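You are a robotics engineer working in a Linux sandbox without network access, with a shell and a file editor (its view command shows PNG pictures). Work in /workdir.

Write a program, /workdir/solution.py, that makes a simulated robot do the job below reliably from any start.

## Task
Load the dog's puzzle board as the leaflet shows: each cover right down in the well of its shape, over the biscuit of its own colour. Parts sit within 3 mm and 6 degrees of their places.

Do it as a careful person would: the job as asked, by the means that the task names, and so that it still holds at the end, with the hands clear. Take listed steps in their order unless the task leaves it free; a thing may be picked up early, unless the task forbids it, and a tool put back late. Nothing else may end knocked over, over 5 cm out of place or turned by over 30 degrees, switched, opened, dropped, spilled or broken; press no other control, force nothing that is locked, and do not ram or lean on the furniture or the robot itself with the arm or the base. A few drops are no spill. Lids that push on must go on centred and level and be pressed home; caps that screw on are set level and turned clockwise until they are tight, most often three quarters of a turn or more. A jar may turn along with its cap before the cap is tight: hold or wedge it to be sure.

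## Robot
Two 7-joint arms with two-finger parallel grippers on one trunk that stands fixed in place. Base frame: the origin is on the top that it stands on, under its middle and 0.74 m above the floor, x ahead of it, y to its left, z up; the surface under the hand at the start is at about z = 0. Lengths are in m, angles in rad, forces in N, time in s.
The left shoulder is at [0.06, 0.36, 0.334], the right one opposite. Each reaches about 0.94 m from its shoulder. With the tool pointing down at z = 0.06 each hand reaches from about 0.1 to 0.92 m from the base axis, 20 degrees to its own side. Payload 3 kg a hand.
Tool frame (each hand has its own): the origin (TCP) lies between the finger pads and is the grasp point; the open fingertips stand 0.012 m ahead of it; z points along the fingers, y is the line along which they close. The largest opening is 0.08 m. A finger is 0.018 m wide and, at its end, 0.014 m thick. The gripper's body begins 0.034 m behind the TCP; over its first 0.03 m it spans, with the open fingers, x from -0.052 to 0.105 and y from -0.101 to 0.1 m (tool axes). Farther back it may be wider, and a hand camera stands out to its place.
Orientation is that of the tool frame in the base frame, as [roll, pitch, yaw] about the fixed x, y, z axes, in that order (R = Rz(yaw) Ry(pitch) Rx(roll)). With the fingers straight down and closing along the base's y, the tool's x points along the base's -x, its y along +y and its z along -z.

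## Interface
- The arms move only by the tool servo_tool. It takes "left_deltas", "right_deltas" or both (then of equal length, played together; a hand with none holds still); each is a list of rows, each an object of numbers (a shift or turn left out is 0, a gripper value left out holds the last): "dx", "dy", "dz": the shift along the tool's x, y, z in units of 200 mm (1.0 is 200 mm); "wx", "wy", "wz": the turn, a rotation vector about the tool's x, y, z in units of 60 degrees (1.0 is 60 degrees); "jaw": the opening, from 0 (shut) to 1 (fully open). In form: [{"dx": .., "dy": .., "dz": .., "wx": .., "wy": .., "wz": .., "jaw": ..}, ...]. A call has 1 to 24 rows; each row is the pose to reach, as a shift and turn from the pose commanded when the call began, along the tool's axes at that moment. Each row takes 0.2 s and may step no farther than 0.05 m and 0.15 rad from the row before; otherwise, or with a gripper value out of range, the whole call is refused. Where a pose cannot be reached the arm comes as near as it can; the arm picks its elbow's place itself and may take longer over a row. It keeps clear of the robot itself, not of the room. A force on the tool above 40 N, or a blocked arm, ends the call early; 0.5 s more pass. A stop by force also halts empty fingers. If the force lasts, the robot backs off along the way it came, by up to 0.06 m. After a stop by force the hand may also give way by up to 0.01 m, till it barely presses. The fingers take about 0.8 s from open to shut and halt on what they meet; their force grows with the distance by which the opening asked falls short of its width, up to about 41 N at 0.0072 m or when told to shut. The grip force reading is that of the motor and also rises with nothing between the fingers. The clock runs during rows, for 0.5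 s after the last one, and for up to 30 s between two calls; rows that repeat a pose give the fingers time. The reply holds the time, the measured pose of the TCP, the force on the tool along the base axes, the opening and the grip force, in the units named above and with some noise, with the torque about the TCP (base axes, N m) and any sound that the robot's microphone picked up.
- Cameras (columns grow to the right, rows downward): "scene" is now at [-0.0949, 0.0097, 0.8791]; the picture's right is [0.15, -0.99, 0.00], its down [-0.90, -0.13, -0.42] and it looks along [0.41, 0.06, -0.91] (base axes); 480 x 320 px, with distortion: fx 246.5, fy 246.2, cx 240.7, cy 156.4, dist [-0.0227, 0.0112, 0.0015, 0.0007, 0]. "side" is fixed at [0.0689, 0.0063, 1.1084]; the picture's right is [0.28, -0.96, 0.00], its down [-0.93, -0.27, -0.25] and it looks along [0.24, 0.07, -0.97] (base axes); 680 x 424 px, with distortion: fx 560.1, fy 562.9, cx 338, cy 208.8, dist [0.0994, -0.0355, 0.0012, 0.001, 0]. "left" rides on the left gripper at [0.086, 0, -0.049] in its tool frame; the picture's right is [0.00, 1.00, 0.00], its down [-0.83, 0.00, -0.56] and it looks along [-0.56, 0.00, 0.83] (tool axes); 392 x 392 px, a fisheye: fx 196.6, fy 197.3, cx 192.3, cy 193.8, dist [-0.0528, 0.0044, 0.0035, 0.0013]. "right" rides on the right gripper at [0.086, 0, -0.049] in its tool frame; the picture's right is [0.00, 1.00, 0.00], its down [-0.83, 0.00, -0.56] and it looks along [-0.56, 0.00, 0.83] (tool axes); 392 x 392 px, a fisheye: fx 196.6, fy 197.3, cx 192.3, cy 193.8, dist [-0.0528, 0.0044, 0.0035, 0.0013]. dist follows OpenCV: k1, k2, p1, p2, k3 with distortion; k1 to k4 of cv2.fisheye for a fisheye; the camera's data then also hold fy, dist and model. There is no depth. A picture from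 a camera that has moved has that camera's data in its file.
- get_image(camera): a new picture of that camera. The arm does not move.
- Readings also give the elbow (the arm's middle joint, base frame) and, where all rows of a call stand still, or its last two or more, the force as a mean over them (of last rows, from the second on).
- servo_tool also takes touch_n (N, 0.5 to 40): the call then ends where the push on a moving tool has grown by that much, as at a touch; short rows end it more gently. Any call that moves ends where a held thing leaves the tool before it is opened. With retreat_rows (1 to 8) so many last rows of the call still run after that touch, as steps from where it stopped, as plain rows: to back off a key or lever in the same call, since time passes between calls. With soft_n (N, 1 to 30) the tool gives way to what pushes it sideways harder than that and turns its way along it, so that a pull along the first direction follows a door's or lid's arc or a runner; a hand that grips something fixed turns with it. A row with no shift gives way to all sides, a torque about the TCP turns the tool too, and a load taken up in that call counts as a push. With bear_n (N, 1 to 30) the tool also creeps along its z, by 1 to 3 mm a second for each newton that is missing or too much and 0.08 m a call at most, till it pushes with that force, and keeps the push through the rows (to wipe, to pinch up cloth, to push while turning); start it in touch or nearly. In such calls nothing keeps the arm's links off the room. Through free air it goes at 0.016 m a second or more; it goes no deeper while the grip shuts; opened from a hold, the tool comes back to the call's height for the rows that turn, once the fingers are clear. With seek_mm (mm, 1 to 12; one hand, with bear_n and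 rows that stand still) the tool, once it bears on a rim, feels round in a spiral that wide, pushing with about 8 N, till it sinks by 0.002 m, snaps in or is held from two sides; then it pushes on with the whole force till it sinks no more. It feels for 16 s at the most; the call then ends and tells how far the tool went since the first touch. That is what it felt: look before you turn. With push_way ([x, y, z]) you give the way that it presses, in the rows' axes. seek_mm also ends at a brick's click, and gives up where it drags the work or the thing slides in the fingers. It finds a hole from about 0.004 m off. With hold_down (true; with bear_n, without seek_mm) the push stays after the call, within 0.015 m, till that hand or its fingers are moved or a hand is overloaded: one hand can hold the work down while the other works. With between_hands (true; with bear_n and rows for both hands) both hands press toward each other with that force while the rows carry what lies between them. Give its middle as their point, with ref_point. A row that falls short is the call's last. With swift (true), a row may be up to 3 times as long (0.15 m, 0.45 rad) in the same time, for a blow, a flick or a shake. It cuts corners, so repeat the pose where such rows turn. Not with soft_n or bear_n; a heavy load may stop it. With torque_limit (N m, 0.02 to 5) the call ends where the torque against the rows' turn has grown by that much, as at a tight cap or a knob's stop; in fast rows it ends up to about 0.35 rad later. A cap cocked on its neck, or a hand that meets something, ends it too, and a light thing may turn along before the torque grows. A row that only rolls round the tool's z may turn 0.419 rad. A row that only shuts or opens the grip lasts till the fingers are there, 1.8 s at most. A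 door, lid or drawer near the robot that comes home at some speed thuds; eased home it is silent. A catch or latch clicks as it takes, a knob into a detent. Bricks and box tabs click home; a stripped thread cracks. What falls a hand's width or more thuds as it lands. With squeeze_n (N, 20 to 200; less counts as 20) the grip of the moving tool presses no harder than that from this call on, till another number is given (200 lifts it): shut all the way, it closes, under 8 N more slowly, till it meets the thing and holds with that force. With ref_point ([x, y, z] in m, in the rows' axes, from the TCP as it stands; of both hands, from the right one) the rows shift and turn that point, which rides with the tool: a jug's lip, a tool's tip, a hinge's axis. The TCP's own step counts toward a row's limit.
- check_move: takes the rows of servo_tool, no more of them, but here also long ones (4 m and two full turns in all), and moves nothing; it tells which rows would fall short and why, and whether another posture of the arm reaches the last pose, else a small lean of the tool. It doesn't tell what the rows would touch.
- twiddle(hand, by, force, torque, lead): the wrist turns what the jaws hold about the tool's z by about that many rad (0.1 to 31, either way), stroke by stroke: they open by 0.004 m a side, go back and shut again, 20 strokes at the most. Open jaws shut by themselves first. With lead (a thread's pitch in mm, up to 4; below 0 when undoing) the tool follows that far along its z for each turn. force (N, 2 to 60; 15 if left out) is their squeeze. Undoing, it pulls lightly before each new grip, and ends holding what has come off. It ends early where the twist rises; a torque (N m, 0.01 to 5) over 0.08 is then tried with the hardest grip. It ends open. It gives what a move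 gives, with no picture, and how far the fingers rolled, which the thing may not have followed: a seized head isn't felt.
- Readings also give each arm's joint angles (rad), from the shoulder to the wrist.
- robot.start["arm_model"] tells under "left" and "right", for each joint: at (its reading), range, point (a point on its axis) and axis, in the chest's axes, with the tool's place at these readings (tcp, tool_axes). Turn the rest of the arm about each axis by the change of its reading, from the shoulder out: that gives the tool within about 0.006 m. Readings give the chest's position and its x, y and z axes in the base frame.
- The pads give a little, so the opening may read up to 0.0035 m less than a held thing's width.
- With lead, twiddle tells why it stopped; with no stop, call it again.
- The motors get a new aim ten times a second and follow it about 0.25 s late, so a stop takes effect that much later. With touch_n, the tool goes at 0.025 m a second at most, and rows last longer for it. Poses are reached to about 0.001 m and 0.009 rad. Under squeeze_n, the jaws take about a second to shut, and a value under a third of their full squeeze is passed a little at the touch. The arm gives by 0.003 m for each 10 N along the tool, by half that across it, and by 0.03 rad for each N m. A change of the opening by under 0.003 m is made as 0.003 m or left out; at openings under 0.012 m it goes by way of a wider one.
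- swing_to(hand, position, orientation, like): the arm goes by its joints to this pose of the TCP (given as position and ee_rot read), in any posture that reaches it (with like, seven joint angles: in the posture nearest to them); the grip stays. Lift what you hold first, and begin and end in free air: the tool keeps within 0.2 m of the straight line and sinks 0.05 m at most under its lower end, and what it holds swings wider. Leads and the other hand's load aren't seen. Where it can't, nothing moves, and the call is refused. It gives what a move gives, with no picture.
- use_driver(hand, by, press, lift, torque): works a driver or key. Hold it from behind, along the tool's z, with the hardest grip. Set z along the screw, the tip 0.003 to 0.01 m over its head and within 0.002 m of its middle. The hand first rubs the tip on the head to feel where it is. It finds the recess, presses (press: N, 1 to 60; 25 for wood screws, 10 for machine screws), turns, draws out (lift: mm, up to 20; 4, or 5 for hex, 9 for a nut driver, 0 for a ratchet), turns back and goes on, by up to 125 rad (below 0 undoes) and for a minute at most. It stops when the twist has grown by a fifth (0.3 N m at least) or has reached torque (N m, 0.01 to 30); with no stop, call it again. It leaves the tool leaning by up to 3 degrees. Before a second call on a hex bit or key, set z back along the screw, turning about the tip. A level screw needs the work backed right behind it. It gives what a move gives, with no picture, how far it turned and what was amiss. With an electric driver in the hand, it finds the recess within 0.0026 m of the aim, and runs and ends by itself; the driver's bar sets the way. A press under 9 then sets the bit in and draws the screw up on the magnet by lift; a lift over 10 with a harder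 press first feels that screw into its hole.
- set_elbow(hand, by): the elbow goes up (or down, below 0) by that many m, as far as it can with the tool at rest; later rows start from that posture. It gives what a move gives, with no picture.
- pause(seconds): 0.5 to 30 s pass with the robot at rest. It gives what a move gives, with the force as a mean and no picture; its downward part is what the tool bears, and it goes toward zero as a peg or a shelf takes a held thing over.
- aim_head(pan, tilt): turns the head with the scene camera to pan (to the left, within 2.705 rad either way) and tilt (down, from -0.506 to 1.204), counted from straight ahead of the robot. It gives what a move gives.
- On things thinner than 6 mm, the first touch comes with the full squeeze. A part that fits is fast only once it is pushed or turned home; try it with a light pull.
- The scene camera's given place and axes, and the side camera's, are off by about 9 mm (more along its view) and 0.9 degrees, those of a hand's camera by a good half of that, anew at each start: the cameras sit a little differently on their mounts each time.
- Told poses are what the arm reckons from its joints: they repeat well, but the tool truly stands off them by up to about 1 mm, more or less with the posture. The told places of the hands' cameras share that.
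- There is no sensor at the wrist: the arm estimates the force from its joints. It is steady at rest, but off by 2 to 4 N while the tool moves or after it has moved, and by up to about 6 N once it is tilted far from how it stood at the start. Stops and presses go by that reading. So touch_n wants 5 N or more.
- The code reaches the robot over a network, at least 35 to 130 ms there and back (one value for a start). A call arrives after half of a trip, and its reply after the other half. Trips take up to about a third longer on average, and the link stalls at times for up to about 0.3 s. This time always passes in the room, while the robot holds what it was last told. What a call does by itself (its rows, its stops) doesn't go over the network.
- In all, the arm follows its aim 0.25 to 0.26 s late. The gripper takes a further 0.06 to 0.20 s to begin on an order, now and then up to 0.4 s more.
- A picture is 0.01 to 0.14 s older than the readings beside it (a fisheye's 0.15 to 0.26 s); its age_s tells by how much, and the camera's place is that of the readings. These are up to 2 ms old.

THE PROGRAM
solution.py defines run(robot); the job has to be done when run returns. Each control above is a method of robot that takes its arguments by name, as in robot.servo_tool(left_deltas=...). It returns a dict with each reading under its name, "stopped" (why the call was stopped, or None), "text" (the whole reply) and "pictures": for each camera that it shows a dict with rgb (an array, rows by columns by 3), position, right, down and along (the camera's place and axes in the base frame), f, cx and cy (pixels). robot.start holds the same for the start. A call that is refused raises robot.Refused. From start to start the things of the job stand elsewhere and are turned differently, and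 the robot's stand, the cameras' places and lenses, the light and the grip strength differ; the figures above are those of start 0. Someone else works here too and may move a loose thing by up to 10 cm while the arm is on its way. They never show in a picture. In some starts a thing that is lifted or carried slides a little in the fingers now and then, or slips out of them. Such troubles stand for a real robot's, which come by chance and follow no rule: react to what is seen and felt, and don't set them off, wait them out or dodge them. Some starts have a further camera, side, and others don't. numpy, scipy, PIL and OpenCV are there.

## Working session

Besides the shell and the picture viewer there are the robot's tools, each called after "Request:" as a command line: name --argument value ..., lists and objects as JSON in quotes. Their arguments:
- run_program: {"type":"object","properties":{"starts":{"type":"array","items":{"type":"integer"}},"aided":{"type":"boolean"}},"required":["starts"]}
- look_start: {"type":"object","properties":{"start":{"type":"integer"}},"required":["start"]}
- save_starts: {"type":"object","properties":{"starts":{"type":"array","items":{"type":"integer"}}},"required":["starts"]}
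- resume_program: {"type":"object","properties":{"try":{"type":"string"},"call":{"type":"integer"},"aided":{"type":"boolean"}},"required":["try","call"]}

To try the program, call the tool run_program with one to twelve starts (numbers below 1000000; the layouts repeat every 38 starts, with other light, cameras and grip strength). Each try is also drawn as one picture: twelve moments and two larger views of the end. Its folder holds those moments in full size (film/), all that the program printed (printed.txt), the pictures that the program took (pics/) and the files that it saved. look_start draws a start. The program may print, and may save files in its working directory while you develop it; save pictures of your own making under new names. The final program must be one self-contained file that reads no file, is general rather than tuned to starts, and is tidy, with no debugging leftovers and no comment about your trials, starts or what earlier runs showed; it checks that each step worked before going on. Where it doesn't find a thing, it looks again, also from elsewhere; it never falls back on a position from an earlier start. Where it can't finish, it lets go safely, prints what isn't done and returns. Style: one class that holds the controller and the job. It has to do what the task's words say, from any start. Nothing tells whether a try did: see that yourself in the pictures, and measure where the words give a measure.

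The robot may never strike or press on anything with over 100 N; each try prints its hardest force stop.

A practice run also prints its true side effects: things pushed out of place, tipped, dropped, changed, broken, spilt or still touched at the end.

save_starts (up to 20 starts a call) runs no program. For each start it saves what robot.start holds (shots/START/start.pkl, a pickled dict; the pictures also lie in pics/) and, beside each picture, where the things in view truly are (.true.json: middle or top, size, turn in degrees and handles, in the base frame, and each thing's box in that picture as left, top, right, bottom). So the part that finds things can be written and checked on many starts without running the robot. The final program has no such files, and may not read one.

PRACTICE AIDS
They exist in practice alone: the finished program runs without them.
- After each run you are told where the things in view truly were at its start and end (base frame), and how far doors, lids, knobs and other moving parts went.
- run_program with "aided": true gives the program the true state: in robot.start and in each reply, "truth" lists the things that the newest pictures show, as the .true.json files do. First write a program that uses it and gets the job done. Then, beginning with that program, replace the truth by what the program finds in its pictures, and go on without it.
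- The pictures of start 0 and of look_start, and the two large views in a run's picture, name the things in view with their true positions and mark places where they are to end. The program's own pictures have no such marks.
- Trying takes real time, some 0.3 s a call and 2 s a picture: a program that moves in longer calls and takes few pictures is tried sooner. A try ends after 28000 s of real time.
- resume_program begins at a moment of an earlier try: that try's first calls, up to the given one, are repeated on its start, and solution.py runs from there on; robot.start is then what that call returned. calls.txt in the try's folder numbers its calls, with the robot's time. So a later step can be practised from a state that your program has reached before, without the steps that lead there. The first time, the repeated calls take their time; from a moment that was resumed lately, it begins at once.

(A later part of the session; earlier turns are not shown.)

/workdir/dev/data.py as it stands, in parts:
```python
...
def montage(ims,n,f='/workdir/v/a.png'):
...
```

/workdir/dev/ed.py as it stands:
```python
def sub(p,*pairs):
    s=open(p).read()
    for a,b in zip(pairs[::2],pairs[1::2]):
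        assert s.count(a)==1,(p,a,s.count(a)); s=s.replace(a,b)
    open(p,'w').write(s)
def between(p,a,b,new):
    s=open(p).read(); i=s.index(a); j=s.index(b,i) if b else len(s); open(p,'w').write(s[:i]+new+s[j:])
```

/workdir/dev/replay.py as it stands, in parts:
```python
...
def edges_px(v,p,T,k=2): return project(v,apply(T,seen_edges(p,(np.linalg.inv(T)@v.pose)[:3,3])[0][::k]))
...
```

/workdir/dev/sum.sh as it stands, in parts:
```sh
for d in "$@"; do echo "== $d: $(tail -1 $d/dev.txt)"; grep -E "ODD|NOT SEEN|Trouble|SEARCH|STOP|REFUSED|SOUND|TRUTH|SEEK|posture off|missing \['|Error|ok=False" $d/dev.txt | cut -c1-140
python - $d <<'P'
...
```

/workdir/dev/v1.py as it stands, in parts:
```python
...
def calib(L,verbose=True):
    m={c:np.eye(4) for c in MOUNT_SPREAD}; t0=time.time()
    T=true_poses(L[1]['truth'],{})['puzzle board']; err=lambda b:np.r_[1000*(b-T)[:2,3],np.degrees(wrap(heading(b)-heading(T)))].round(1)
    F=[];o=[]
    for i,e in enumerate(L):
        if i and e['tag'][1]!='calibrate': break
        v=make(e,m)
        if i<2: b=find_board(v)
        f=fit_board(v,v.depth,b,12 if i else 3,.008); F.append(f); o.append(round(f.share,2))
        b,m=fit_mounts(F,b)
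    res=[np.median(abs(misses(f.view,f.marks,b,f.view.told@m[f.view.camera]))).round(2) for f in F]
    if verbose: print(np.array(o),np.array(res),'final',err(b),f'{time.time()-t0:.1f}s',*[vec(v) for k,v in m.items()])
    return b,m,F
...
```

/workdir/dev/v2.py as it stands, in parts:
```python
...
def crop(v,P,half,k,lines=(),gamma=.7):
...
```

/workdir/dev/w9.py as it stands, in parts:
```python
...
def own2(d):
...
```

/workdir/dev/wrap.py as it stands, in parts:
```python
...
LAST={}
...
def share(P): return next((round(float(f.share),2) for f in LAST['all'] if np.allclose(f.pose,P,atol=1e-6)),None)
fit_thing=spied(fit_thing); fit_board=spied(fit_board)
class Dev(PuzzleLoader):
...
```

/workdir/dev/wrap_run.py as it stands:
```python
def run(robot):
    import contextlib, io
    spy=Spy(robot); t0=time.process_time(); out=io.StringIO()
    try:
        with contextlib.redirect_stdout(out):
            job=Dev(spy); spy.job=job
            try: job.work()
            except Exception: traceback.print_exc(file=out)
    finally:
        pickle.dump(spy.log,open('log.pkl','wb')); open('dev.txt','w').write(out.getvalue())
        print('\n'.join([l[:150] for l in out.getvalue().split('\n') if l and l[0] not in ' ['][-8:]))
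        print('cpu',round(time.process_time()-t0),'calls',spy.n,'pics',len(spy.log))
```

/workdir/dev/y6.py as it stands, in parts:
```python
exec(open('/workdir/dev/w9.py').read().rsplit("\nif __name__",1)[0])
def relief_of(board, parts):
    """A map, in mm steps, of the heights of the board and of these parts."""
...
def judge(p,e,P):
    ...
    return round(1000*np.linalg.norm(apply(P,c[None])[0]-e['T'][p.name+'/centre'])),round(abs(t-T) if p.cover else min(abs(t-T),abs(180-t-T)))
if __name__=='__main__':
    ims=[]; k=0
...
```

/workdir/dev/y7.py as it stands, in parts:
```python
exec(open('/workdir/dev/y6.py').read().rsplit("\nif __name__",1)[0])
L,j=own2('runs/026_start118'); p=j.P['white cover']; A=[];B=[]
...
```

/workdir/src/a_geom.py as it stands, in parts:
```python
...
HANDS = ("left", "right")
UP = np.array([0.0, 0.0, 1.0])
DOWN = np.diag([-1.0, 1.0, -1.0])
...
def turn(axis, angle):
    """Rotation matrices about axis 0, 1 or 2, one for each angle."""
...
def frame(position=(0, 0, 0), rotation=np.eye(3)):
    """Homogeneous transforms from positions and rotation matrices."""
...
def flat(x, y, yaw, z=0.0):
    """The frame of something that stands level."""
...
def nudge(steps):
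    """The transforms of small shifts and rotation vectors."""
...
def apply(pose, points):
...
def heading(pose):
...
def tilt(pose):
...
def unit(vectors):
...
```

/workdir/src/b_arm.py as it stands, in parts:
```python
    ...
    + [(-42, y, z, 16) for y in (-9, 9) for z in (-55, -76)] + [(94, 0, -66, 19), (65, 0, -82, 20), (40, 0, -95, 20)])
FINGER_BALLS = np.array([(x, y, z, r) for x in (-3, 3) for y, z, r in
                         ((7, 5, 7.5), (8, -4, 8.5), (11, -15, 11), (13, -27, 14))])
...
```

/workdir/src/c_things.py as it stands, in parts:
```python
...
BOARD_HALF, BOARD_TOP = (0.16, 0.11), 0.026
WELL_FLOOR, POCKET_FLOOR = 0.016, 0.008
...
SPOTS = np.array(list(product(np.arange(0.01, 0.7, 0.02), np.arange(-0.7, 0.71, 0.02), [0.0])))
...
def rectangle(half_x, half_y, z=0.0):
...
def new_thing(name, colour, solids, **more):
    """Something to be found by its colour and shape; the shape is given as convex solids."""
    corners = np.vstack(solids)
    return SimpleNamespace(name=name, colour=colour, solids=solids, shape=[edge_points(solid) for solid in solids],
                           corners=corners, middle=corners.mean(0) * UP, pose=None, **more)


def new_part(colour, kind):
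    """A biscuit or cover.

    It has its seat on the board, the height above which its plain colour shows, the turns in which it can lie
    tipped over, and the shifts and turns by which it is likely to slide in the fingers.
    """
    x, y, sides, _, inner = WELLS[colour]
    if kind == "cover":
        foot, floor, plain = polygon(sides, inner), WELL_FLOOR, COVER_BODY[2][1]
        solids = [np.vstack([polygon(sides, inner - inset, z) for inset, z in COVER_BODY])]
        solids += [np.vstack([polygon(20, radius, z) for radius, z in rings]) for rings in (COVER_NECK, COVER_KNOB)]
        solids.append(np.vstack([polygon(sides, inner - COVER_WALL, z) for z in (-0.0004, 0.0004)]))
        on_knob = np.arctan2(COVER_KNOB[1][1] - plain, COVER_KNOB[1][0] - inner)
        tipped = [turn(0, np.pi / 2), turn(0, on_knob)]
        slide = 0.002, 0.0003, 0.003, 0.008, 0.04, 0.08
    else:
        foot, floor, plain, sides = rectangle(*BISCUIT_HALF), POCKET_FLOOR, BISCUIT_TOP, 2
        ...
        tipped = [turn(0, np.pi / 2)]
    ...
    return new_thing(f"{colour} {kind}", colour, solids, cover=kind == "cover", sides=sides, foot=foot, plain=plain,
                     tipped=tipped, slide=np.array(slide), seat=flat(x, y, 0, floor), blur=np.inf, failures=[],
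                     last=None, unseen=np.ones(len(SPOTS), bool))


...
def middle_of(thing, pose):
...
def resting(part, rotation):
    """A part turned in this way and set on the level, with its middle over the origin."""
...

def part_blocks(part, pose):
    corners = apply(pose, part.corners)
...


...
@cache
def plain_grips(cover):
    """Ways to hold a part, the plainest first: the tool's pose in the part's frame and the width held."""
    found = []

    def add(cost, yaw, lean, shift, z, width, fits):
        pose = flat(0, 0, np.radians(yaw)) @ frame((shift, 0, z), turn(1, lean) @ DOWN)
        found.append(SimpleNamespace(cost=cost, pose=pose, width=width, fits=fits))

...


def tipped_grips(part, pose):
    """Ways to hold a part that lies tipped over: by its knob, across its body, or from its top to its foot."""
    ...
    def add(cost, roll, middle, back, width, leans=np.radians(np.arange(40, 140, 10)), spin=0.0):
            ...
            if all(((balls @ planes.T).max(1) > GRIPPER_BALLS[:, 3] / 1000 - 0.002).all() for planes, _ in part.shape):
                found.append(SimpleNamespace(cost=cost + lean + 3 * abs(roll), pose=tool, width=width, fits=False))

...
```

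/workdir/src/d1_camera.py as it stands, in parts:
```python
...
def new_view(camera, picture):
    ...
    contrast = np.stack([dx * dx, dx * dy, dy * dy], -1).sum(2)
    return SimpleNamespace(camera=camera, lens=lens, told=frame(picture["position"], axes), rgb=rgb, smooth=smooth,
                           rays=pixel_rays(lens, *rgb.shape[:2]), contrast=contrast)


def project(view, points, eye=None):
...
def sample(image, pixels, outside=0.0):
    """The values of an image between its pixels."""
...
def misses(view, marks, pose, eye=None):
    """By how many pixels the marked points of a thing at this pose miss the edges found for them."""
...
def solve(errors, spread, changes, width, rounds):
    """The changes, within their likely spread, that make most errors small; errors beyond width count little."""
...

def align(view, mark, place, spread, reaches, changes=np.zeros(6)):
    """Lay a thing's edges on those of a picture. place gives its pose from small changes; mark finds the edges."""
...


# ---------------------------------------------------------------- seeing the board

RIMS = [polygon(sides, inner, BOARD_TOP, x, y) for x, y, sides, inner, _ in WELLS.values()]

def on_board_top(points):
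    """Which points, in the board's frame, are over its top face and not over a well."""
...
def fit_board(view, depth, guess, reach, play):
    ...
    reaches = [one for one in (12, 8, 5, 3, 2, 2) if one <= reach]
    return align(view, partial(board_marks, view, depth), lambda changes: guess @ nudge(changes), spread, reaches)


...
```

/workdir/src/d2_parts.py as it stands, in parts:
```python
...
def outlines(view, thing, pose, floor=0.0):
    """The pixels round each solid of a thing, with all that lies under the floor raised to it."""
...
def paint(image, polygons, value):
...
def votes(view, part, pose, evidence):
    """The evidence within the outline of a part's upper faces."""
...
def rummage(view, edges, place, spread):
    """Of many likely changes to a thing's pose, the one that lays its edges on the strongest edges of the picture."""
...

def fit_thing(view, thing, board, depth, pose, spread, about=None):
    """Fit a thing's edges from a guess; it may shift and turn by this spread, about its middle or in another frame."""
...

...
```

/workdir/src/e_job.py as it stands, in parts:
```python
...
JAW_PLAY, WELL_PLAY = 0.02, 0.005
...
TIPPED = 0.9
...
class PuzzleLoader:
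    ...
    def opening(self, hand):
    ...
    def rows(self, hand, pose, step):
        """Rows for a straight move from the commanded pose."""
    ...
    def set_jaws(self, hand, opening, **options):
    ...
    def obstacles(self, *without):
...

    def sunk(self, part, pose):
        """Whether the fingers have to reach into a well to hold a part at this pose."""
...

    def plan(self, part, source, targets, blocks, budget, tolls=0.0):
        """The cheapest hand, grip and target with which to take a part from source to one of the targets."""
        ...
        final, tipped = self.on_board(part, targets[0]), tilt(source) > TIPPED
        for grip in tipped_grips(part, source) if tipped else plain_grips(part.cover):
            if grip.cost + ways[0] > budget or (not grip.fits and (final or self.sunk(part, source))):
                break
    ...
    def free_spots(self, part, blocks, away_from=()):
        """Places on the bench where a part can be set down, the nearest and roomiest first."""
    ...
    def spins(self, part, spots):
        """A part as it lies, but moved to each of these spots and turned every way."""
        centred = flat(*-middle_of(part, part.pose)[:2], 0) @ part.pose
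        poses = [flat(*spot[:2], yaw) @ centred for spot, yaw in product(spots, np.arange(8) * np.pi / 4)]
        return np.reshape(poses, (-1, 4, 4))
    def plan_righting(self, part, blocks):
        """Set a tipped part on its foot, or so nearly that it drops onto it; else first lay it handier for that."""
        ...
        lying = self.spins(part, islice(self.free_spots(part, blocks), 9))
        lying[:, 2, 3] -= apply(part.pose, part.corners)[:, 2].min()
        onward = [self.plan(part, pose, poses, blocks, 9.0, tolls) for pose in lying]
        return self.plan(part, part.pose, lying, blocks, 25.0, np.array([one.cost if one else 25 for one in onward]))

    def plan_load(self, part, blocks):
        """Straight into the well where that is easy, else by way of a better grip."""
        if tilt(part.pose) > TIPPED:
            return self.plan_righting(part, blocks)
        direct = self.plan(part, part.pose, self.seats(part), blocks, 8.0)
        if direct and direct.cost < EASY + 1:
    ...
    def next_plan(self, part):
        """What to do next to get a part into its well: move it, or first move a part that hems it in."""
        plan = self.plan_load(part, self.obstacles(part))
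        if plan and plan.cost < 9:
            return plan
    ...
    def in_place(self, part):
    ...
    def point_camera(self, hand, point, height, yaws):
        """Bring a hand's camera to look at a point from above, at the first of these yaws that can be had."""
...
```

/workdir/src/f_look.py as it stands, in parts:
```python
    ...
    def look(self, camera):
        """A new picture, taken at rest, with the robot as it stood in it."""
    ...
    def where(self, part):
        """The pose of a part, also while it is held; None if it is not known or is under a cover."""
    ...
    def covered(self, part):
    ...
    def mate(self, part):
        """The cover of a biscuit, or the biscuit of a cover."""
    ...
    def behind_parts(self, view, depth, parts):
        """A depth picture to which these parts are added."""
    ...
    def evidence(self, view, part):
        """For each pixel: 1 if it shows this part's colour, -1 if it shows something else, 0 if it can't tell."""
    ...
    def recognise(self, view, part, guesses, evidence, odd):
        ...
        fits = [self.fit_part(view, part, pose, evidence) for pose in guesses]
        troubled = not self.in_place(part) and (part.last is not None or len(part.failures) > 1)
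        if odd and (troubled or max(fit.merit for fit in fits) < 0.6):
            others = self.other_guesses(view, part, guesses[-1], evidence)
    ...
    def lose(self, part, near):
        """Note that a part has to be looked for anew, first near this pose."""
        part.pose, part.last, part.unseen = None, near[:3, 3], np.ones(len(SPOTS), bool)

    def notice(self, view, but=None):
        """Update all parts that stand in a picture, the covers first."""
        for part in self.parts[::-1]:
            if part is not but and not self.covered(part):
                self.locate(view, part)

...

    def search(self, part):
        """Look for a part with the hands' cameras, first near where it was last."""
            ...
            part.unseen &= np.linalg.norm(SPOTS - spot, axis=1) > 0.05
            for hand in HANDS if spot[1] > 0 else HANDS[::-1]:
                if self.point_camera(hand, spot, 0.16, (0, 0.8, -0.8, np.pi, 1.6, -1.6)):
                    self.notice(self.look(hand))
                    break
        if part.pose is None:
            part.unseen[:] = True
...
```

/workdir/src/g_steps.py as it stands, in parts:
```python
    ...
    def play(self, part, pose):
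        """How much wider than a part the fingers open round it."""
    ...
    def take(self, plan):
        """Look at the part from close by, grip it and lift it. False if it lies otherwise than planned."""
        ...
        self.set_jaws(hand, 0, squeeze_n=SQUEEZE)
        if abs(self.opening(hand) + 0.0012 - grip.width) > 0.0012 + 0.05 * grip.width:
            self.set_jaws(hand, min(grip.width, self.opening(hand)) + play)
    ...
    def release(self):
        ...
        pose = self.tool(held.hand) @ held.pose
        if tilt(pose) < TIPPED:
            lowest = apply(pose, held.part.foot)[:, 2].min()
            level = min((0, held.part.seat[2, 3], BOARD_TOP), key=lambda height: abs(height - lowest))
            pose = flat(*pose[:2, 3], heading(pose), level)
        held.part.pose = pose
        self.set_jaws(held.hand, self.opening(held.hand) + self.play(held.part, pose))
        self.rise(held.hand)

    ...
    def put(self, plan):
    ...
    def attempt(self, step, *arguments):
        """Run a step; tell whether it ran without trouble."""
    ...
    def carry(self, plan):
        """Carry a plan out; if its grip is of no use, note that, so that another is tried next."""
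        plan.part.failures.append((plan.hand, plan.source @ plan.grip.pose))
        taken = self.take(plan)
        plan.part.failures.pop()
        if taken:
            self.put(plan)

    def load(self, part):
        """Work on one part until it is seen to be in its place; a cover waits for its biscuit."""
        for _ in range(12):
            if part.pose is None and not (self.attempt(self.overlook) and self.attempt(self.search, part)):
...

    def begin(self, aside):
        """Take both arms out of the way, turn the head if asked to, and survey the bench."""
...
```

View /workdir/v/a.png

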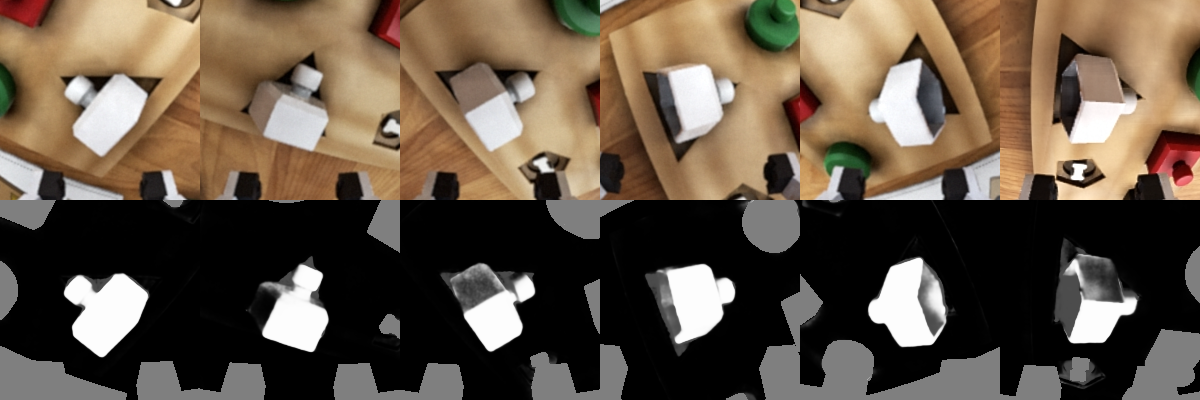

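```bash
cd /workdir && python - <<'E'
exec(open('dev/ed.py').read())
between('src/d1_camera.py','def align(view','\n\n# ---------------------------------------------------------------- seeing the board','''def align(views, markers, place, spread, reaches, changes=np.zeros(6)):
    """Lay a thing's edges on those of pictures. place gives its pose from small changes; markers find the edges."""
    def errors(tried):
        return np.hstack([misses(view, one, place(tried)) for view, one in zip(views, marks)])

    for reach in reaches:
        marks = [marker(place(changes), reach) for marker in markers]
        changes = solve(errors, np.array(spread), changes, max(0.35, reach / 4), 3)
    hits = np.count_nonzero(abs(errors(changes)) < 1)
    return SimpleNamespace(view=views[0], marks=marks[0], pose=place(changes), hits=hits,
                           share=hits / max(sum(one.sought for one in marks), 1))
''')
sub('src/d1_camera.py','return align(view, partial(board_marks, view, depth), lambda changes: guess @ nudge(changes), spread, reaches)','return align([view], [partial(board_marks, view, depth)], lambda changes: guess @ nudge(changes), spread, reaches)')
between('src/d2_parts.py','def fit_thing(',None,'''def shifted(about, pose, changes):
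    """A pose after small shifts and turns, which are given in another frame."""
    return about @ nudge(changes) @ np.linalg.inv(about) @ pose


def fit_thing(view, thing, board, depth, pose, spread, about=None):
    """Fit a thing's edges from a guess; it may shift and turn by this spread, about its middle or in another frame."""
    place = partial(shifted, frame(middle_of(thing, pose)) if about is None else about, pose)
    edges, spread = partial(open_edges, view, thing, board, cv2.erode(depth, np.ones((5, 5)))), np.maximum(spread, 1e-5)
    start = rummage(view, edges, place, spread)
    return align([view], [partial(thing_marks, view, edges)], place, spread, (2, 1.5), start)


def meeting_point(views, evidences, near):
    """The place, not far from a point, at which all pictures show the most of a colour."""
    around = np.arange(-0.1, 0.1, 0.004)
    grid = np.array(list(product(near[0] + around, near[1] + around, np.arange(0.008, 0.06, 0.004))))
    coloured = [sample(gaussian_filter(evidence, 8), project(view, grid)) for view, evidence in zip(views, evidences)]
    return grid[np.sum(coloured, 0).argmax()]


def coverage(view, evidence, part, poses):
    """How well the outline of a part covers the evidence, for each of many poses that lie close together."""
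    shapes = outlines(view, part, poses)
    centre = shapes[0].mean((0, 1))
    scale = 4000 * np.linalg.norm(poses[0, :3, 3] - view.pose[:3, 3]) / (view.lens[1] * (11 if part.cover else 5))
    patch = cv2.warpAffine(np.maximum(evidence, 0.4 * evidence), np.c_[np.eye(2) * scale, 32 - scale * centre], (64, 64))
    shapes = zip(*[(pixels - centre) * scale + 32 for pixels in shapes])
    return np.array([(paint(np.zeros_like(patch), polygons, 1) * patch).sum() for polygons in shapes])


def tumbled(views, evidences, part, middle):
    """Poses, turned any way at all, in which a part with about this middle covers the evidence of all pictures."""
    def best(poses):
        return poses[np.argsort(-sum(coverage(*seen, part, poses) for seen in zip(views, evidences)))]

    chance = np.random.default_rng(0)
    poses = frame(chance.normal(middle, 0.003, (2000, 3)), Rotation.random(2000, chance).as_matrix())
    for pose in best(poses @ frame(-part.middle))[:16]:
        for size in (1, 0.7, 0.5, 0.3, 0.2):
            changes = np.vstack([np.zeros(6), chance.normal(0, size * np.repeat((0.003, 0.25), 3), (40, 6))])
            pose = best(shifted(frame(middle_of(part, pose)), pose, changes))[0]
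        yield pose


def fit_from_all(views, part, board, pose):
    """Fit a part's edges in several pictures at once; it may shift and turn every way."""
    markers = [partial(thing_marks, view, partial(open_edges, view, part, board, view.depth)) for view in views]
    place = partial(shifted, frame(middle_of(part, pose)), pose)
    return align(views, markers, place, np.repeat((0.003, 0.15), 3), (6, 4, 3, 2, 1.5))


''')
E
cat > dev/y8.py <<'E'
exec(open('/workdir/dev/y6.py').read().rsplit("\nif __name__",1)[0])
def groups(d,lo,hi):
    L,j=own2(d); G={}
    for i,e in enumerate(L):
        if e['cam']=='scene' or i<7: continue
        for p in j.parts:
            n=p.name
            if n in e['T'] and lo<=e['T'][n+'/tilt']<=hi and not(e['held'] and e['held'][0]==n):
                c=e['T'][n+'/centre']; w=c-e['pic']['position']
                if np.linalg.norm(w)<.26 and unit(w)@e['pic']['along']>.8 and unit(w)[2]<-.6: G.setdefault((n,tuple(c),e['T'][n+'/tilt']),[]).append(i)
    return L,j,G
if __name__=='__main__':
  rng=np.random.default_rng(1); ims=[]; from itertools import combinations
  for d in sys.argv[3:]:
    L,j,G=groups(d,int(sys.argv[1]),int(sys.argv[2]))
    for (n,c,t),I in G.items():
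        p=j.P[n]; W={i:unit(np.array(c)-L[i]['pic']['position']) for i in I}
        C=[q for q in combinations(I,3) if min(W[a]@W[b] for a,b in combinations(q,2))<.85 and max(W[a]@W[b] for a,b in combinations(q,2))<.98]
        o=[]
        for q in [C[k] for k in rng.permutation(len(C))[:6 if len(I)>8 else 2]]:
            V=[];E=[]
            for i in q: v=at(j,L[i]); V.append(v); E.append(j.evidence(v,p))
            t0=time.time(); m=meeting_point(V,E,np.array(c)+(.02,.02,0)); F=[fit_from_all(V,p,j.board,P) for P in tumbled(V,E,p,m)]; b=max(F,key=lambda f:f.share)
            o.append(f'{judge(p,L[q[0]],b.pose)}{b.share:.2f}'.replace(' ','')+f' m{1000*np.linalg.norm(m-c):.0f} k{sum(judge(p,L[q[0]],f.pose)<(4,0) and judge(p,L[q[0]],f.pose)[1]<8 for f in F)}')
            ims.append(cv2.resize(crop(V[0],np.array(c),70 if p.cover else 45,3,[(edges_px(V[0],p,b.pose,2),(0,255,255))]),(200,200),interpolation=cv2.INTER_AREA))
        if o: print(d[-3:],n,t,len(I),f'{time.time()-t0:.1f}s',' | '.join(o),flush=True)
  montage(ims[:36],6)
E
OMP_NUM_THREADS=1 python dev/y8.py 4 175 runs/025_start115 runs/026_start11?
```

```text
115 green biscuit 58 12 1.2s (2,2)0.75 m1 k9 | (3,1)0.82 m6 k6 | (2,0)0.75 m10 k7 | (2,2)0.80 m6 k8 | (3,1)0.73 m10 k6 | (2,1)0.68 m10 k5
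116 black biscuit 90 3 1.2s (138,14)0.64 m141 k0
118 black biscuit 90 4 1.3s (2,2)0.79 m1 k8 | (2,6)0.73 m1 k10
118 yellow biscuit 65 11 1.2s (5,3)0.48 m4 k5 | (3,9)0.71 m9 k0 | (10,4)0.61 m21 k0 | (3,9)0.74 m3 k0 | (2,4)0.52 m3 k3 | (5,31)0.51 m3 k0
118 yellow biscuit 79 11 1.1s (144,32)0.27 m138 k0 | (131,66)0.22 m132 k0 | (137,6)0.16 m135 k0 | (136,39)0.21 m131 k0 | (125,9)0.23 m132 k0 | (138,43)0.26 m136 k0
118 white cover 108 25 2.1s (13,90)0.32 m18 k0 | (11,40)0.31 m18 k0 | (18,93)0.28 m18 k0 | (14,83)0.30 m19 k0 | (12,61)0.31 m18 k0 | (14,88)0.33 m18 k0
118 white cover 104 5 1.9s (2,2)0.56 m18 k1 | (7,0)0.66 m18 k0
119 black cover 122 3 1.9s (13,99)0.34 m13 k0
119 black cover 122 3 2.0s (13,89)0.36 m18 k0
```

```bash
cd /workdir && python - <<'E'
exec(open('dev/ed.py').read())
between('src/d2_parts.py','def meeting_point(','def fit_from_all','''def apparent_size(view, part, point):
    """How many pixels from its middle a part reaches, when it is at this point."""
    return part.size * view.lens[1] / np.linalg.norm(point - view.pose[:3, 3])


def meeting_point(views, evidences, part, near):
    """The place, not far from a point, at which all pictures show the most of a part's colour."""
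    around, total = np.arange(-0.08, 0.08, 0.003), 0
    grid = np.array(list(product(near[0] + around, near[1] + around, np.arange(0.008, 0.06, 0.003))))
    for view, evidence in zip(views, evidences):
        coloured = gaussian_filter(np.maximum(evidence, 0), 0.5 * apparent_size(view, part, near))
        total = total + np.sqrt(sample(coloured, project(view, grid)))
    return grid[total.argmax()]


def coverage(view, evidence, part, middle, poses):
    """How well the outline of a part covers the evidence round a point, for each of many poses."""
    centre, scale = project(view, middle[None])[0], 18 / apparent_size(view, part, middle)
    patch = cv2.warpAffine(np.maximum(evidence, 0.4 * evidence), np.c_[np.eye(2) * scale, 32 - scale * centre], (64, 64))
    shapes = zip(*[(pixels - centre) * scale + 32 for pixels in outlines(view, part, poses)])
    return np.array([(paint(np.zeros_like(patch), polygons, 1) * patch).sum() for polygons in shapes])


def tumbled(views, evidences, part, near):
    """Poses near a point, turned any way at all, in which a part covers the evidence of all pictures."""
    def ranked(poses):
        return poses[np.argsort(-sum(coverage(*seen, part, middle, poses) for seen in zip(views, evidences)))]

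    chance, middle = np.random.default_rng(0), meeting_point(views, evidences, part, near)
    poses = frame(chance.normal(middle, 0.003, (3000, 3)), Rotation.random(3000, chance).as_matrix())
    for pose in ranked(poses @ frame(-0.45 * UP * part.corners[:, 2].max()))[:20]:
        for size in (1, 1, 0.7, 0.5, 0.3, 0.2):
            changes = np.vstack([np.zeros(6), chance.normal(0, size * np.repeat((0.003, 0.2), 3), (40, 6))])
            pose = ranked(shifted(frame(middle), pose, changes))[0]
        yield pose


''')
sub('src/c_things.py','''                           corners=corners, middle=corners.mean(0) * UP, pose=None, **more)''','''                           corners=corners, middle=corners.mean(0) * UP, pose=None,
                           size=np.linalg.norm(np.ptp(corners, axis=0)) / 2, **more)''')
sub('dev/y8.py',"m=meeting_point(V,E,np.array(c)+(.02,.02,0)); F=[fit_from_all(V,p,j.board,P) for P in tumbled(V,E,p,m)]","c0=np.array(c)+(.02,.02,0); m=meeting_point(V,E,p,c0); F=[fit_from_all(V,p,j.board,P) for P in tumbled(V,E,p,c0)]","        o=[]\n","        o=[]\n        if t==79: continue\n")
E
OMP_NUM_THREADS=1 python dev/y8.py 4 175 runs/025_start115 runs/026_start11? runs/020*
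```

```text
115 green biscuit 58 12 1.7s (2,2)0.75 m1 k10 | (3,1)0.82 m1 k8 | (2,0)0.75 m4 k8 | (2,2)0.80 m1 k11 | (3,1)0.73 m1 k11 | (3,1)0.68 m1 k8
116 black biscuit 90 3 1.5s (125,30)0.52 m115 k0
118 black biscuit 90 4 1.7s (2,5)0.79 m1 k12 | (2,6)0.72 m2 k13
118 yellow biscuit 65 11 1.8s (4,26)0.51 m2 k0 | (3,9)0.74 m1 k0 | (7,5)0.66 m4 k4 | (3,9)0.75 m1 k0 | (3,3)0.52 m4 k6 | (5,30)0.50 m1 k0
118 white cover 108 25 3.1s (1,1)0.60 m21 k1 | (4,0)0.63 m15 k5 | (8,1)0.63 m13 k2 | (11,81)0.33 m21 k0 | (3,2)0.66 m15 k3 | (15,85)0.32 m21 k0
118 white cover 104 5 3.0s (3,0)0.67 m18 k3 | (3,0)0.65 m20 k3
119 black cover 122 3 2.8s (1,4)0.61 m8 k14
119 black cover 122 3 2.8s (1,1)0.62 m9 k17
```

```bash
cd /workdir && python - <<'E'
exec(open('dev/ed.py').read())
# things
sub('src/c_things.py','''                     tipped=tipped, slide=np.array(slide), seat=flat(x, y, 0, floor), blur=np.inf, failures=[],
                     last=None, unseen''','''                     tipped=tipped, slide=np.array(slide), seat=flat(x, y, 0, floor), blur=np.inf, failures=[],
                     doubt=0, last=None, unseen''',
'''def part_blocks(''','''def levelled(part, pose):
    """The pose in which a nearly upright part comes to stand: on the bench, in its well or on the board."""
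    lowest = apply(pose, part.foot)[:, 2].min()
    level = min((0, part.seat[2, 3], BOARD_TOP), key=lambda height: abs(height - lowest))
    return flat(*pose[:2, 3], heading(pose), level)


def part_blocks(''',
'''@cache
def plain_grips(cover):
    """Ways to hold a part, the plainest first: the tool's pose in the part's frame and the width held."""''',
'''def new_grip(cost, pose, width, fits=False, give=0.05):
    """A way to hold a part.

    It has the tool's pose in the part's frame, the width held, whether the fingers fit into a well with it,
    and the share by which the width may turn out otherwise.
    """
    return SimpleNamespace(cost=cost, pose=pose, width=width, fits=fits, give=give)


@cache
def plain_grips(cover):
    """Ways to hold a part that stands upright, the plainest first."""''',
'found.append(SimpleNamespace(cost=cost, pose=pose, width=width, fits=fits))','found.append(new_grip(cost, pose, width, fits))',
'found.append(SimpleNamespace(cost=cost + lean + 3 * abs(roll), pose=tool, width=width, fits=False))','found.append(new_grip(cost + lean + 3 * abs(roll), tool, width))')
s=open('src/c_things.py').read().rstrip('\n')+'''


def top_grips(part, pose):
    """Ways to pick a part by whatever is uppermost, from straight above: the deepest and narrowest first."""
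    points, found = apply(pose, np.vstack([rows[:, 0] for _, rows in part.shape])), []
    top, rotations = points[:, 2].max(), turn(2, np.radians(np.arange(0, 360, 10))) @ DOWN
    for depth in (0.018, 0.026, 0.034) if part.cover else (0.005, 0.007, 0.01, 0.014):
        slabs = points[points[:, 2] > top - depth] @ rotations
        widths = np.ptp(slabs[..., 1], axis=1)
        for rotation, slab, width in zip(rotations, slabs, widths):
            x, y, _ = rotation @ (slab.min(0) + slab.max(0)) / 2
            if width < 0.062 and (width <= widths[abs(rotations[:, 0] @ rotation[0]) > 0.9] + 0.001).all():
                tool = np.linalg.inv(pose) @ frame((x, y, top - depth + FINGERTIPS), rotation)
                found.append(new_grip(1 + 40 * width - 100 * depth / (1 + part.cover), tool, width, True, 0.4))
    return sorted(found, key=lambda grip: grip.cost)


'''
open('src/c_things.py','w').write(s)
sub('src/b_arm.py','FINGER_BALLS = np','FINGERTIPS, FINGER_HALF_WIDTH, FINGER_THICKNESS = 0.012, 0.009, 0.014\nFINGER_BALLS = np')
# planning
sub('src/e_job.py','''    def plan(self, part, source, targets, blocks, budget, tolls=0.0):''','''    def plan(self, part, source, targets, blocks, budget, tolls=0.0, grips=None):''',
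'''        for grip in tipped_grips(part, source) if tipped else plain_grips(part.cover):
''','''        if grips is None:
            grips = tipped_grips(part, source) if tipped else plain_grips(part.cover)
        for grip in grips:
''',
'''        """A part as it lies, but moved to each of these spots and turned every way."""
        centred = flat(*-middle_of(part, part.pose)[:2], 0) @ part.pose
''','''        """A part as it lies, but set on the bench at each of these spots and turned every way."""
        centred = resting(part, part.pose[:3, :3])
''',
'''        lying[:, 2, 3] -= apply(part.pose, part.corners)[:, 2].min()
''','',
'''    def plan_load(self, part, blocks):
        """Straight into the well where that is easy, else by way of a better grip."""
        if tilt(part.pose) > TIPPED:
            return self.plan_righting(part, blocks)
''','''    def tips_clear(self, part, grip):
        """Whether the open fingertips stay off the board, also where they reach into a well."""
        outer = (grip.width + WELL_PLAY) / 2 + FINGER_THICKNESS
        tips = apply(np.linalg.inv(self.board) @ part.pose @ grip.pose, rectangle(FINGER_HALF_WIDTH, outer, FINGERTIPS))
        return (tips[:, 2] > np.where(on_board_top(tips), BOARD_TOP, WELL_FLOOR) + 0.0005).all()

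    def plan_fishing(self, part, blocks):
        """Pick a part by its top, however it lies, and let it fall flat on the bench."""
        grips = [grip for grip in top_grips(part, part.pose) if not self.sunk(part, part.pose) or self.tips_clear(part, grip)]
        spots = [spot for spot in islice(self.free_spots(part, blocks), 12) if np.linalg.norm(spot - part.pose[:3, 3]) > 0.05]
        return self.plan(part, part.pose, self.spins(part, spots), blocks, 8.0, grips=grips)

    def plan_load(self, part, blocks):
        """Straight into the well where that is easy, else by way of a better grip."""
        if tilt(part.pose) > 0.35 and self.sunk(part, part.pose):
            return None
        if tilt(part.pose) > TIPPED:
            return self.plan_righting(part, blocks)
''',
'''        plan = self.plan_load(part, self.obstacles(part))
''','''        plan = self.plan_load(part, self.obstacles(part)) or self.plan_fishing(part, self.obstacles(part))
''',
'''    def sunk(self''','''    def by_board(self, part):
        """Whether a part is so near the board that it may lean on it."""
        return (abs(middle_of(part, np.linalg.inv(self.board) @ part.pose)[:2]) - part.size < BOARD_HALF).all()

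    def sunk(self''')
# looking
sub('src/f_look.py','''        troubled = not self.in_place(part) and (part.last is not None or len(part.failures) > 1)
''','''        troubled = not self.in_place(part) and part.blur > 0 and (part.last is not None or len(part.failures) > 1)
''',
'''        part.pose, part.last, part.unseen = None, near[:3, 3], np.ones(len(SPOTS), bool)
''','''        part.pose, part.blur, part.doubt = None, np.inf, max(part.doubt, 1)
        part.last, part.unseen = near[:3, 3], np.ones(len(SPOTS), bool)
''',
'''            if part is not but and not self.covered(part):
''','''            maybe_covered = not part.cover and self.in_place(part) and self.mate(part).pose is None
            if part is not but and not self.covered(part) and not maybe_covered:
''',
'''            for hand in HANDS if spot[1] > 0 else HANDS[::-1]:
                if self.point_camera(hand, spot, 0.16, (0, 0.8, -0.8, np.pi, 1.6, -1.6)):
                    self.notice(self.look(hand))
                    break
''','''            if view := self.look_at(spot, 0.16, (0, 0.8, -0.8, np.pi, 1.6, -1.6)):
                self.notice(view)
''',
'''    def search(self, part):''','''    def look_at(self, point, height, yaws):
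        """A picture of a point by the nearer hand that can take one; None if neither can."""
        for hand in HANDS if point[1] > 0 else HANDS[::-1]:
            if self.point_camera(hand, point, height, yaws):
                return self.look(hand)
        return None

    def study(self, part):
        """Find out how a part lies, however that is, from pictures taken from three sides."""
        near, part.doubt = middle_of(part, part.pose), 0
        views = [self.look_at(near, 0.11, yaw + np.array([0, 0.3, -0.3, np.pi])) for yaw in (0, 1.4, -1.4)]
        views, others = [view for view in views if view], [other for other in self.parts if other is not part]
        evidences = [self.evidence(view, part) for view in views]
        for view in views:
            view.depth = self.behind_parts(view, view.depth, others)
        guesses = [part.pose, *tumbled(views, evidences, part, near)] if len(views) > 1 else []
        fits = [fit_from_all(views, part, self.board, pose) for pose in guesses]
        fits = [fit for fit in fits if fit.share > 0.45 and shows_colour(views, evidences, part, fit.pose)]
        if not fits:
            raise RuntimeError(f"it can't be made out how the {part.name} lies")
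        part.pose, part.blur = plainest(part, max(fits, key=lambda fit: fit.share).pose), 0

    def search(self, part):''')
s=open('src/d2_parts.py').read().rstrip('\n')+'''


def shows_colour(views, evidences, part, pose):
    """Whether a fair share of a part at this pose is of its colour."""
    return (np.hstack([votes(view, part, pose, evidence) for view, evidence in zip(views, evidences)]) > 0).mean() > 0.35


'''
open('src/d2_parts.py','w').write(s)
sub('src/c_things.py','''def part_blocks(''','''def plainest(part, pose):
    """A measured pose, made plain: a biscuit is the same upside down, and what is all but level stands level."""
    if not part.cover and pose[2, 2] < 0:
        pose = pose @ frame(2 * part.middle, DOWN)
    if tilt(pose) > 0.1:
        return pose
    level = levelled(part, pose)
    return level if abs(level[2, 3] - pose[2, 3]) < 0.004 else flat(*pose[:2, 3], heading(pose), pose[2, 3])


def part_blocks(''')
# steps
sub('src/g_steps.py','''> 0.0012 + 0.05 * grip.width:''','''> 0.0012 + grip.give * grip.width:''',
'''        if tilt(pose) < TIPPED:
            lowest = apply(pose, held.part.foot)[:, 2].min()
            level = min((0, held.part.seat[2, 3], BOARD_TOP), key=lambda height: abs(height - lowest))
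            pose = flat(*pose[:2, 3], heading(pose), level)
        held.part.pose = pose
        self.set_jaws(held.hand, self.opening(held.hand) + self.play(held.part, pose))
''','''        held.part.pose = levelled(held.part, pose) if tilt(pose) < TIPPED else pose
        self.set_jaws(held.hand, self.opening(held.hand) + self.play(held.part, held.part.pose))
''',
'''        plan.part.failures.append((plan.hand, plan.source @ plan.grip.pose))
        taken = self.take(plan)
        plan.part.failures.pop()
        if taken:
            self.put(plan)
''','''        part = plan.part
        part.doubt += 1
        part.failures.append((plan.hand, plan.source @ plan.grip.pose))
        taken = self.take(plan)
        part.failures.pop()
        if taken:
            part.doubt = 0
            self.put(plan)
''')
between('src/g_steps.py','        for _ in range(12):','    def begin(','''        for _ in range(20):
            if part.pose is None:
                if not (self.attempt(self.overlook) and self.attempt(self.search, part)):
                    return
            elif self.in_place(part) or part.cover and not self.in_place(self.mate(part)):
                return
            elif part.doubt + 2 * self.by_board(part) > 2:
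                self.attempt(self.study, part)
            elif plan := self.next_plan(part):
                if not self.attempt(self.carry, plan):
                    self.attempt(self.let_go)
                    self.attempt(self.overlook)
            elif part.blur > 0:
                part.blur, part.doubt = 0, 3
            else:
                print(f"Trouble: no grip reaches the {part.name}")
                return

''')
E
cat >> dev/wrap_vis.py <<'E'
    def study(s,part):
        n=part.name; s.focus=n; old=part.pose
        try: super().study(part)
        finally:
            T=s.T; c=(part.corners.max(0)+part.corners.min(0))/2
            print(f'   [{s.robot.n}] p{len(s.robot.log)-1} STUDY',n,'was',round(np.degrees(tilt(old))),'est tilt',round(np.degrees(tilt(part.pose))),*(('true',T[n+'/tilt'],T[n+'/centre'],'err',(1000*(apply(part.pose,c[None])[0]-T[n+'/centre'])).round(1)) if n in T else ()),'best',round(max([f.share for f in LAST['all']],default=0),2))
E
sed -i 's/^fit_thing=spied(fit_thing);/fit_from_all=spied(fit_from_all); fit_thing=spied(fit_thing);/' dev/wrap.py; sed -i 's/grep -E "ODD|/grep -E "STUDY|ODD|/' dev/sum.sh
cat > dev/y9.py <<'E'
exec(open('/workdir/dev/y8.py').read().rsplit("\nif __name__",1)[0])
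from itertools import combinations
for d,want in (('runs/025_start115',(58,)),('runs/026_start118',(65,108,104))):
    L,j,G=groups(d,4,175)
    for (n,c,t),I in G.items():
        if t not in want: continue
        p=j.P[n]; W={i:unit(np.array(c)-L[i]['pic']['position']) for i in I}
        q=min(combinations(I,3),key=lambda q:max(W[a]@W[b] for a,b in combinations(q,2))+.5*max(W[a][2] for a in q))
        it=iter(q); j.look_at=lambda *a:at(j,L[next(it)]); at(j,L[q[0]]); p.pose=flat(c[0],c[1],0,.02)
        def look_at(*a): keep=p.pose; v=at(j,L[next(it)]); p.pose=keep; return v
        j.look_at=look_at; t0=time.time(); j.study(p); t1=time.time(); B=j.obstacles(p); p.failures=[]
        show=lambda pl:pl and f'{pl.hand} c{pl.cost:.1f} w{1000*pl.grip.width:.0f} tip z {1000*(pl.source@pl.grip.pose@(0,0,.012,1))[2]:.0f} lean {np.degrees(np.arccos(-(pl.source@pl.grip.pose)[2,2])):.0f}'
        print(n,t,judge(p,L[q[0]],p.pose),f'{t1-t0:.1f}s top {1000*apply(p.pose,p.corners)[:,2].max():.0f} sunk',j.sunk(p,p.pose),'| load',show(j.plan_load(p,B)),'| fish',show(j.plan_fishing(p,B)),len(top_grips(p,p.pose)),f'{time.time()-t1:.0f}s')
E
OMP_NUM_THREADS=1 python dev/y9.py
```

```text
green biscuit 58 (3, 1) 2.0s top 40 sunk False | load left c3.3 w17 tip z 22 lean 17 | fish right c1.2 w18 tip z 30 lean 0 22 1s
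yellow biscuit 65 (3, 8) 1.9s top 39 sunk True | load None | fish left c1.4 w17 tip z 29 lean 0 30 0s
white cover 108 (3, 0) 3.5s top 76 sunk False | load left c7.9 w33 tip z 51 lean 18 | fish left c2.1 w40 tip z 50 lean 0 18 42s
white cover 104 (2, 3) 3.3s top 75 sunk False | load right c5.2 w22 tip z 30 lean 17 | fish left c2.1 w40 tip z 49 lean 0 16 5s
```

```bash
cd /workdir && ls && wc -l src/*.py && cat mk.sh && cat dev/wrap_drop.py && ls runs | tail -12
```

```text
dev
mk.sh
pics
runs
shots
solution.py
src
start0
v
   73 src/a_geom.py
  159 src/b_arm.py
  232 src/c_things.py
  251 src/d1_camera.py
  205 src/d2_parts.py
  338 src/e_job.py
  299 src/f_look.py
  193 src/g_steps.py
 1750 total
cat src/*.py dev/wrap.py dev/wrap_vis.py dev/wrap_run.py > solution.py
DROPPED=set(); _put=Dev.put; _load=Dev.load
def put(s,plan):
    part=plan.part
    if part.name in DROPPED or not plan.final: return _put(s,plan)
    DROPPED.add(part.name); rng=np.random.default_rng(int(s.state['t']*100)); h=plan.hand
    for _ in range(60):
        w=.022 if part.cover else .009
        if rng.random()<.7:
            P,W=along_edges(rectangle(*BOARD_HALF),.004); i=rng.integers(len(P)); xy=P[i]+np.cross(W[i],UP)*rng.uniform(-w/3,w)
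        else: xy=np.r_[rng.uniform(-1,1,2)*BOARD_HALF,0]
        xy=apply(s.board,xy[None])[0]
        if xy[0]>s.board[0,3]+.07: continue
        T=flat(*xy[:2],rng.uniform(-3.14,3.14),rng.uniform(.05,.065)); B=s.obstacles(part)
        if gaps(T[None,:3,3],.035,[b for b in B if b[6]!=BOARD_TOP]).min()<0: continue
        o=s.posture(h,T@np.linalg.inv(s.held.pose),hand_balls(.05),B,budget=1.2)
        if o: break
    else: return _put(s,plan)
    s.travel(h,o.angles); s.held=None; s.set_jaws(h,s.opening(h)+.02); s.lose(part,s.tool(h))
    print('   DROP',part.name,(np.linalg.inv(s.board)@T)[:3,3].round(3)); raise RuntimeError('staged drop')
Dev.put=put
023_start110
023_start111
023_start62
023_start65
024_start112
024_start113
025_start114
025_start115
026_start116
026_start117
026_start118
026_start119
```

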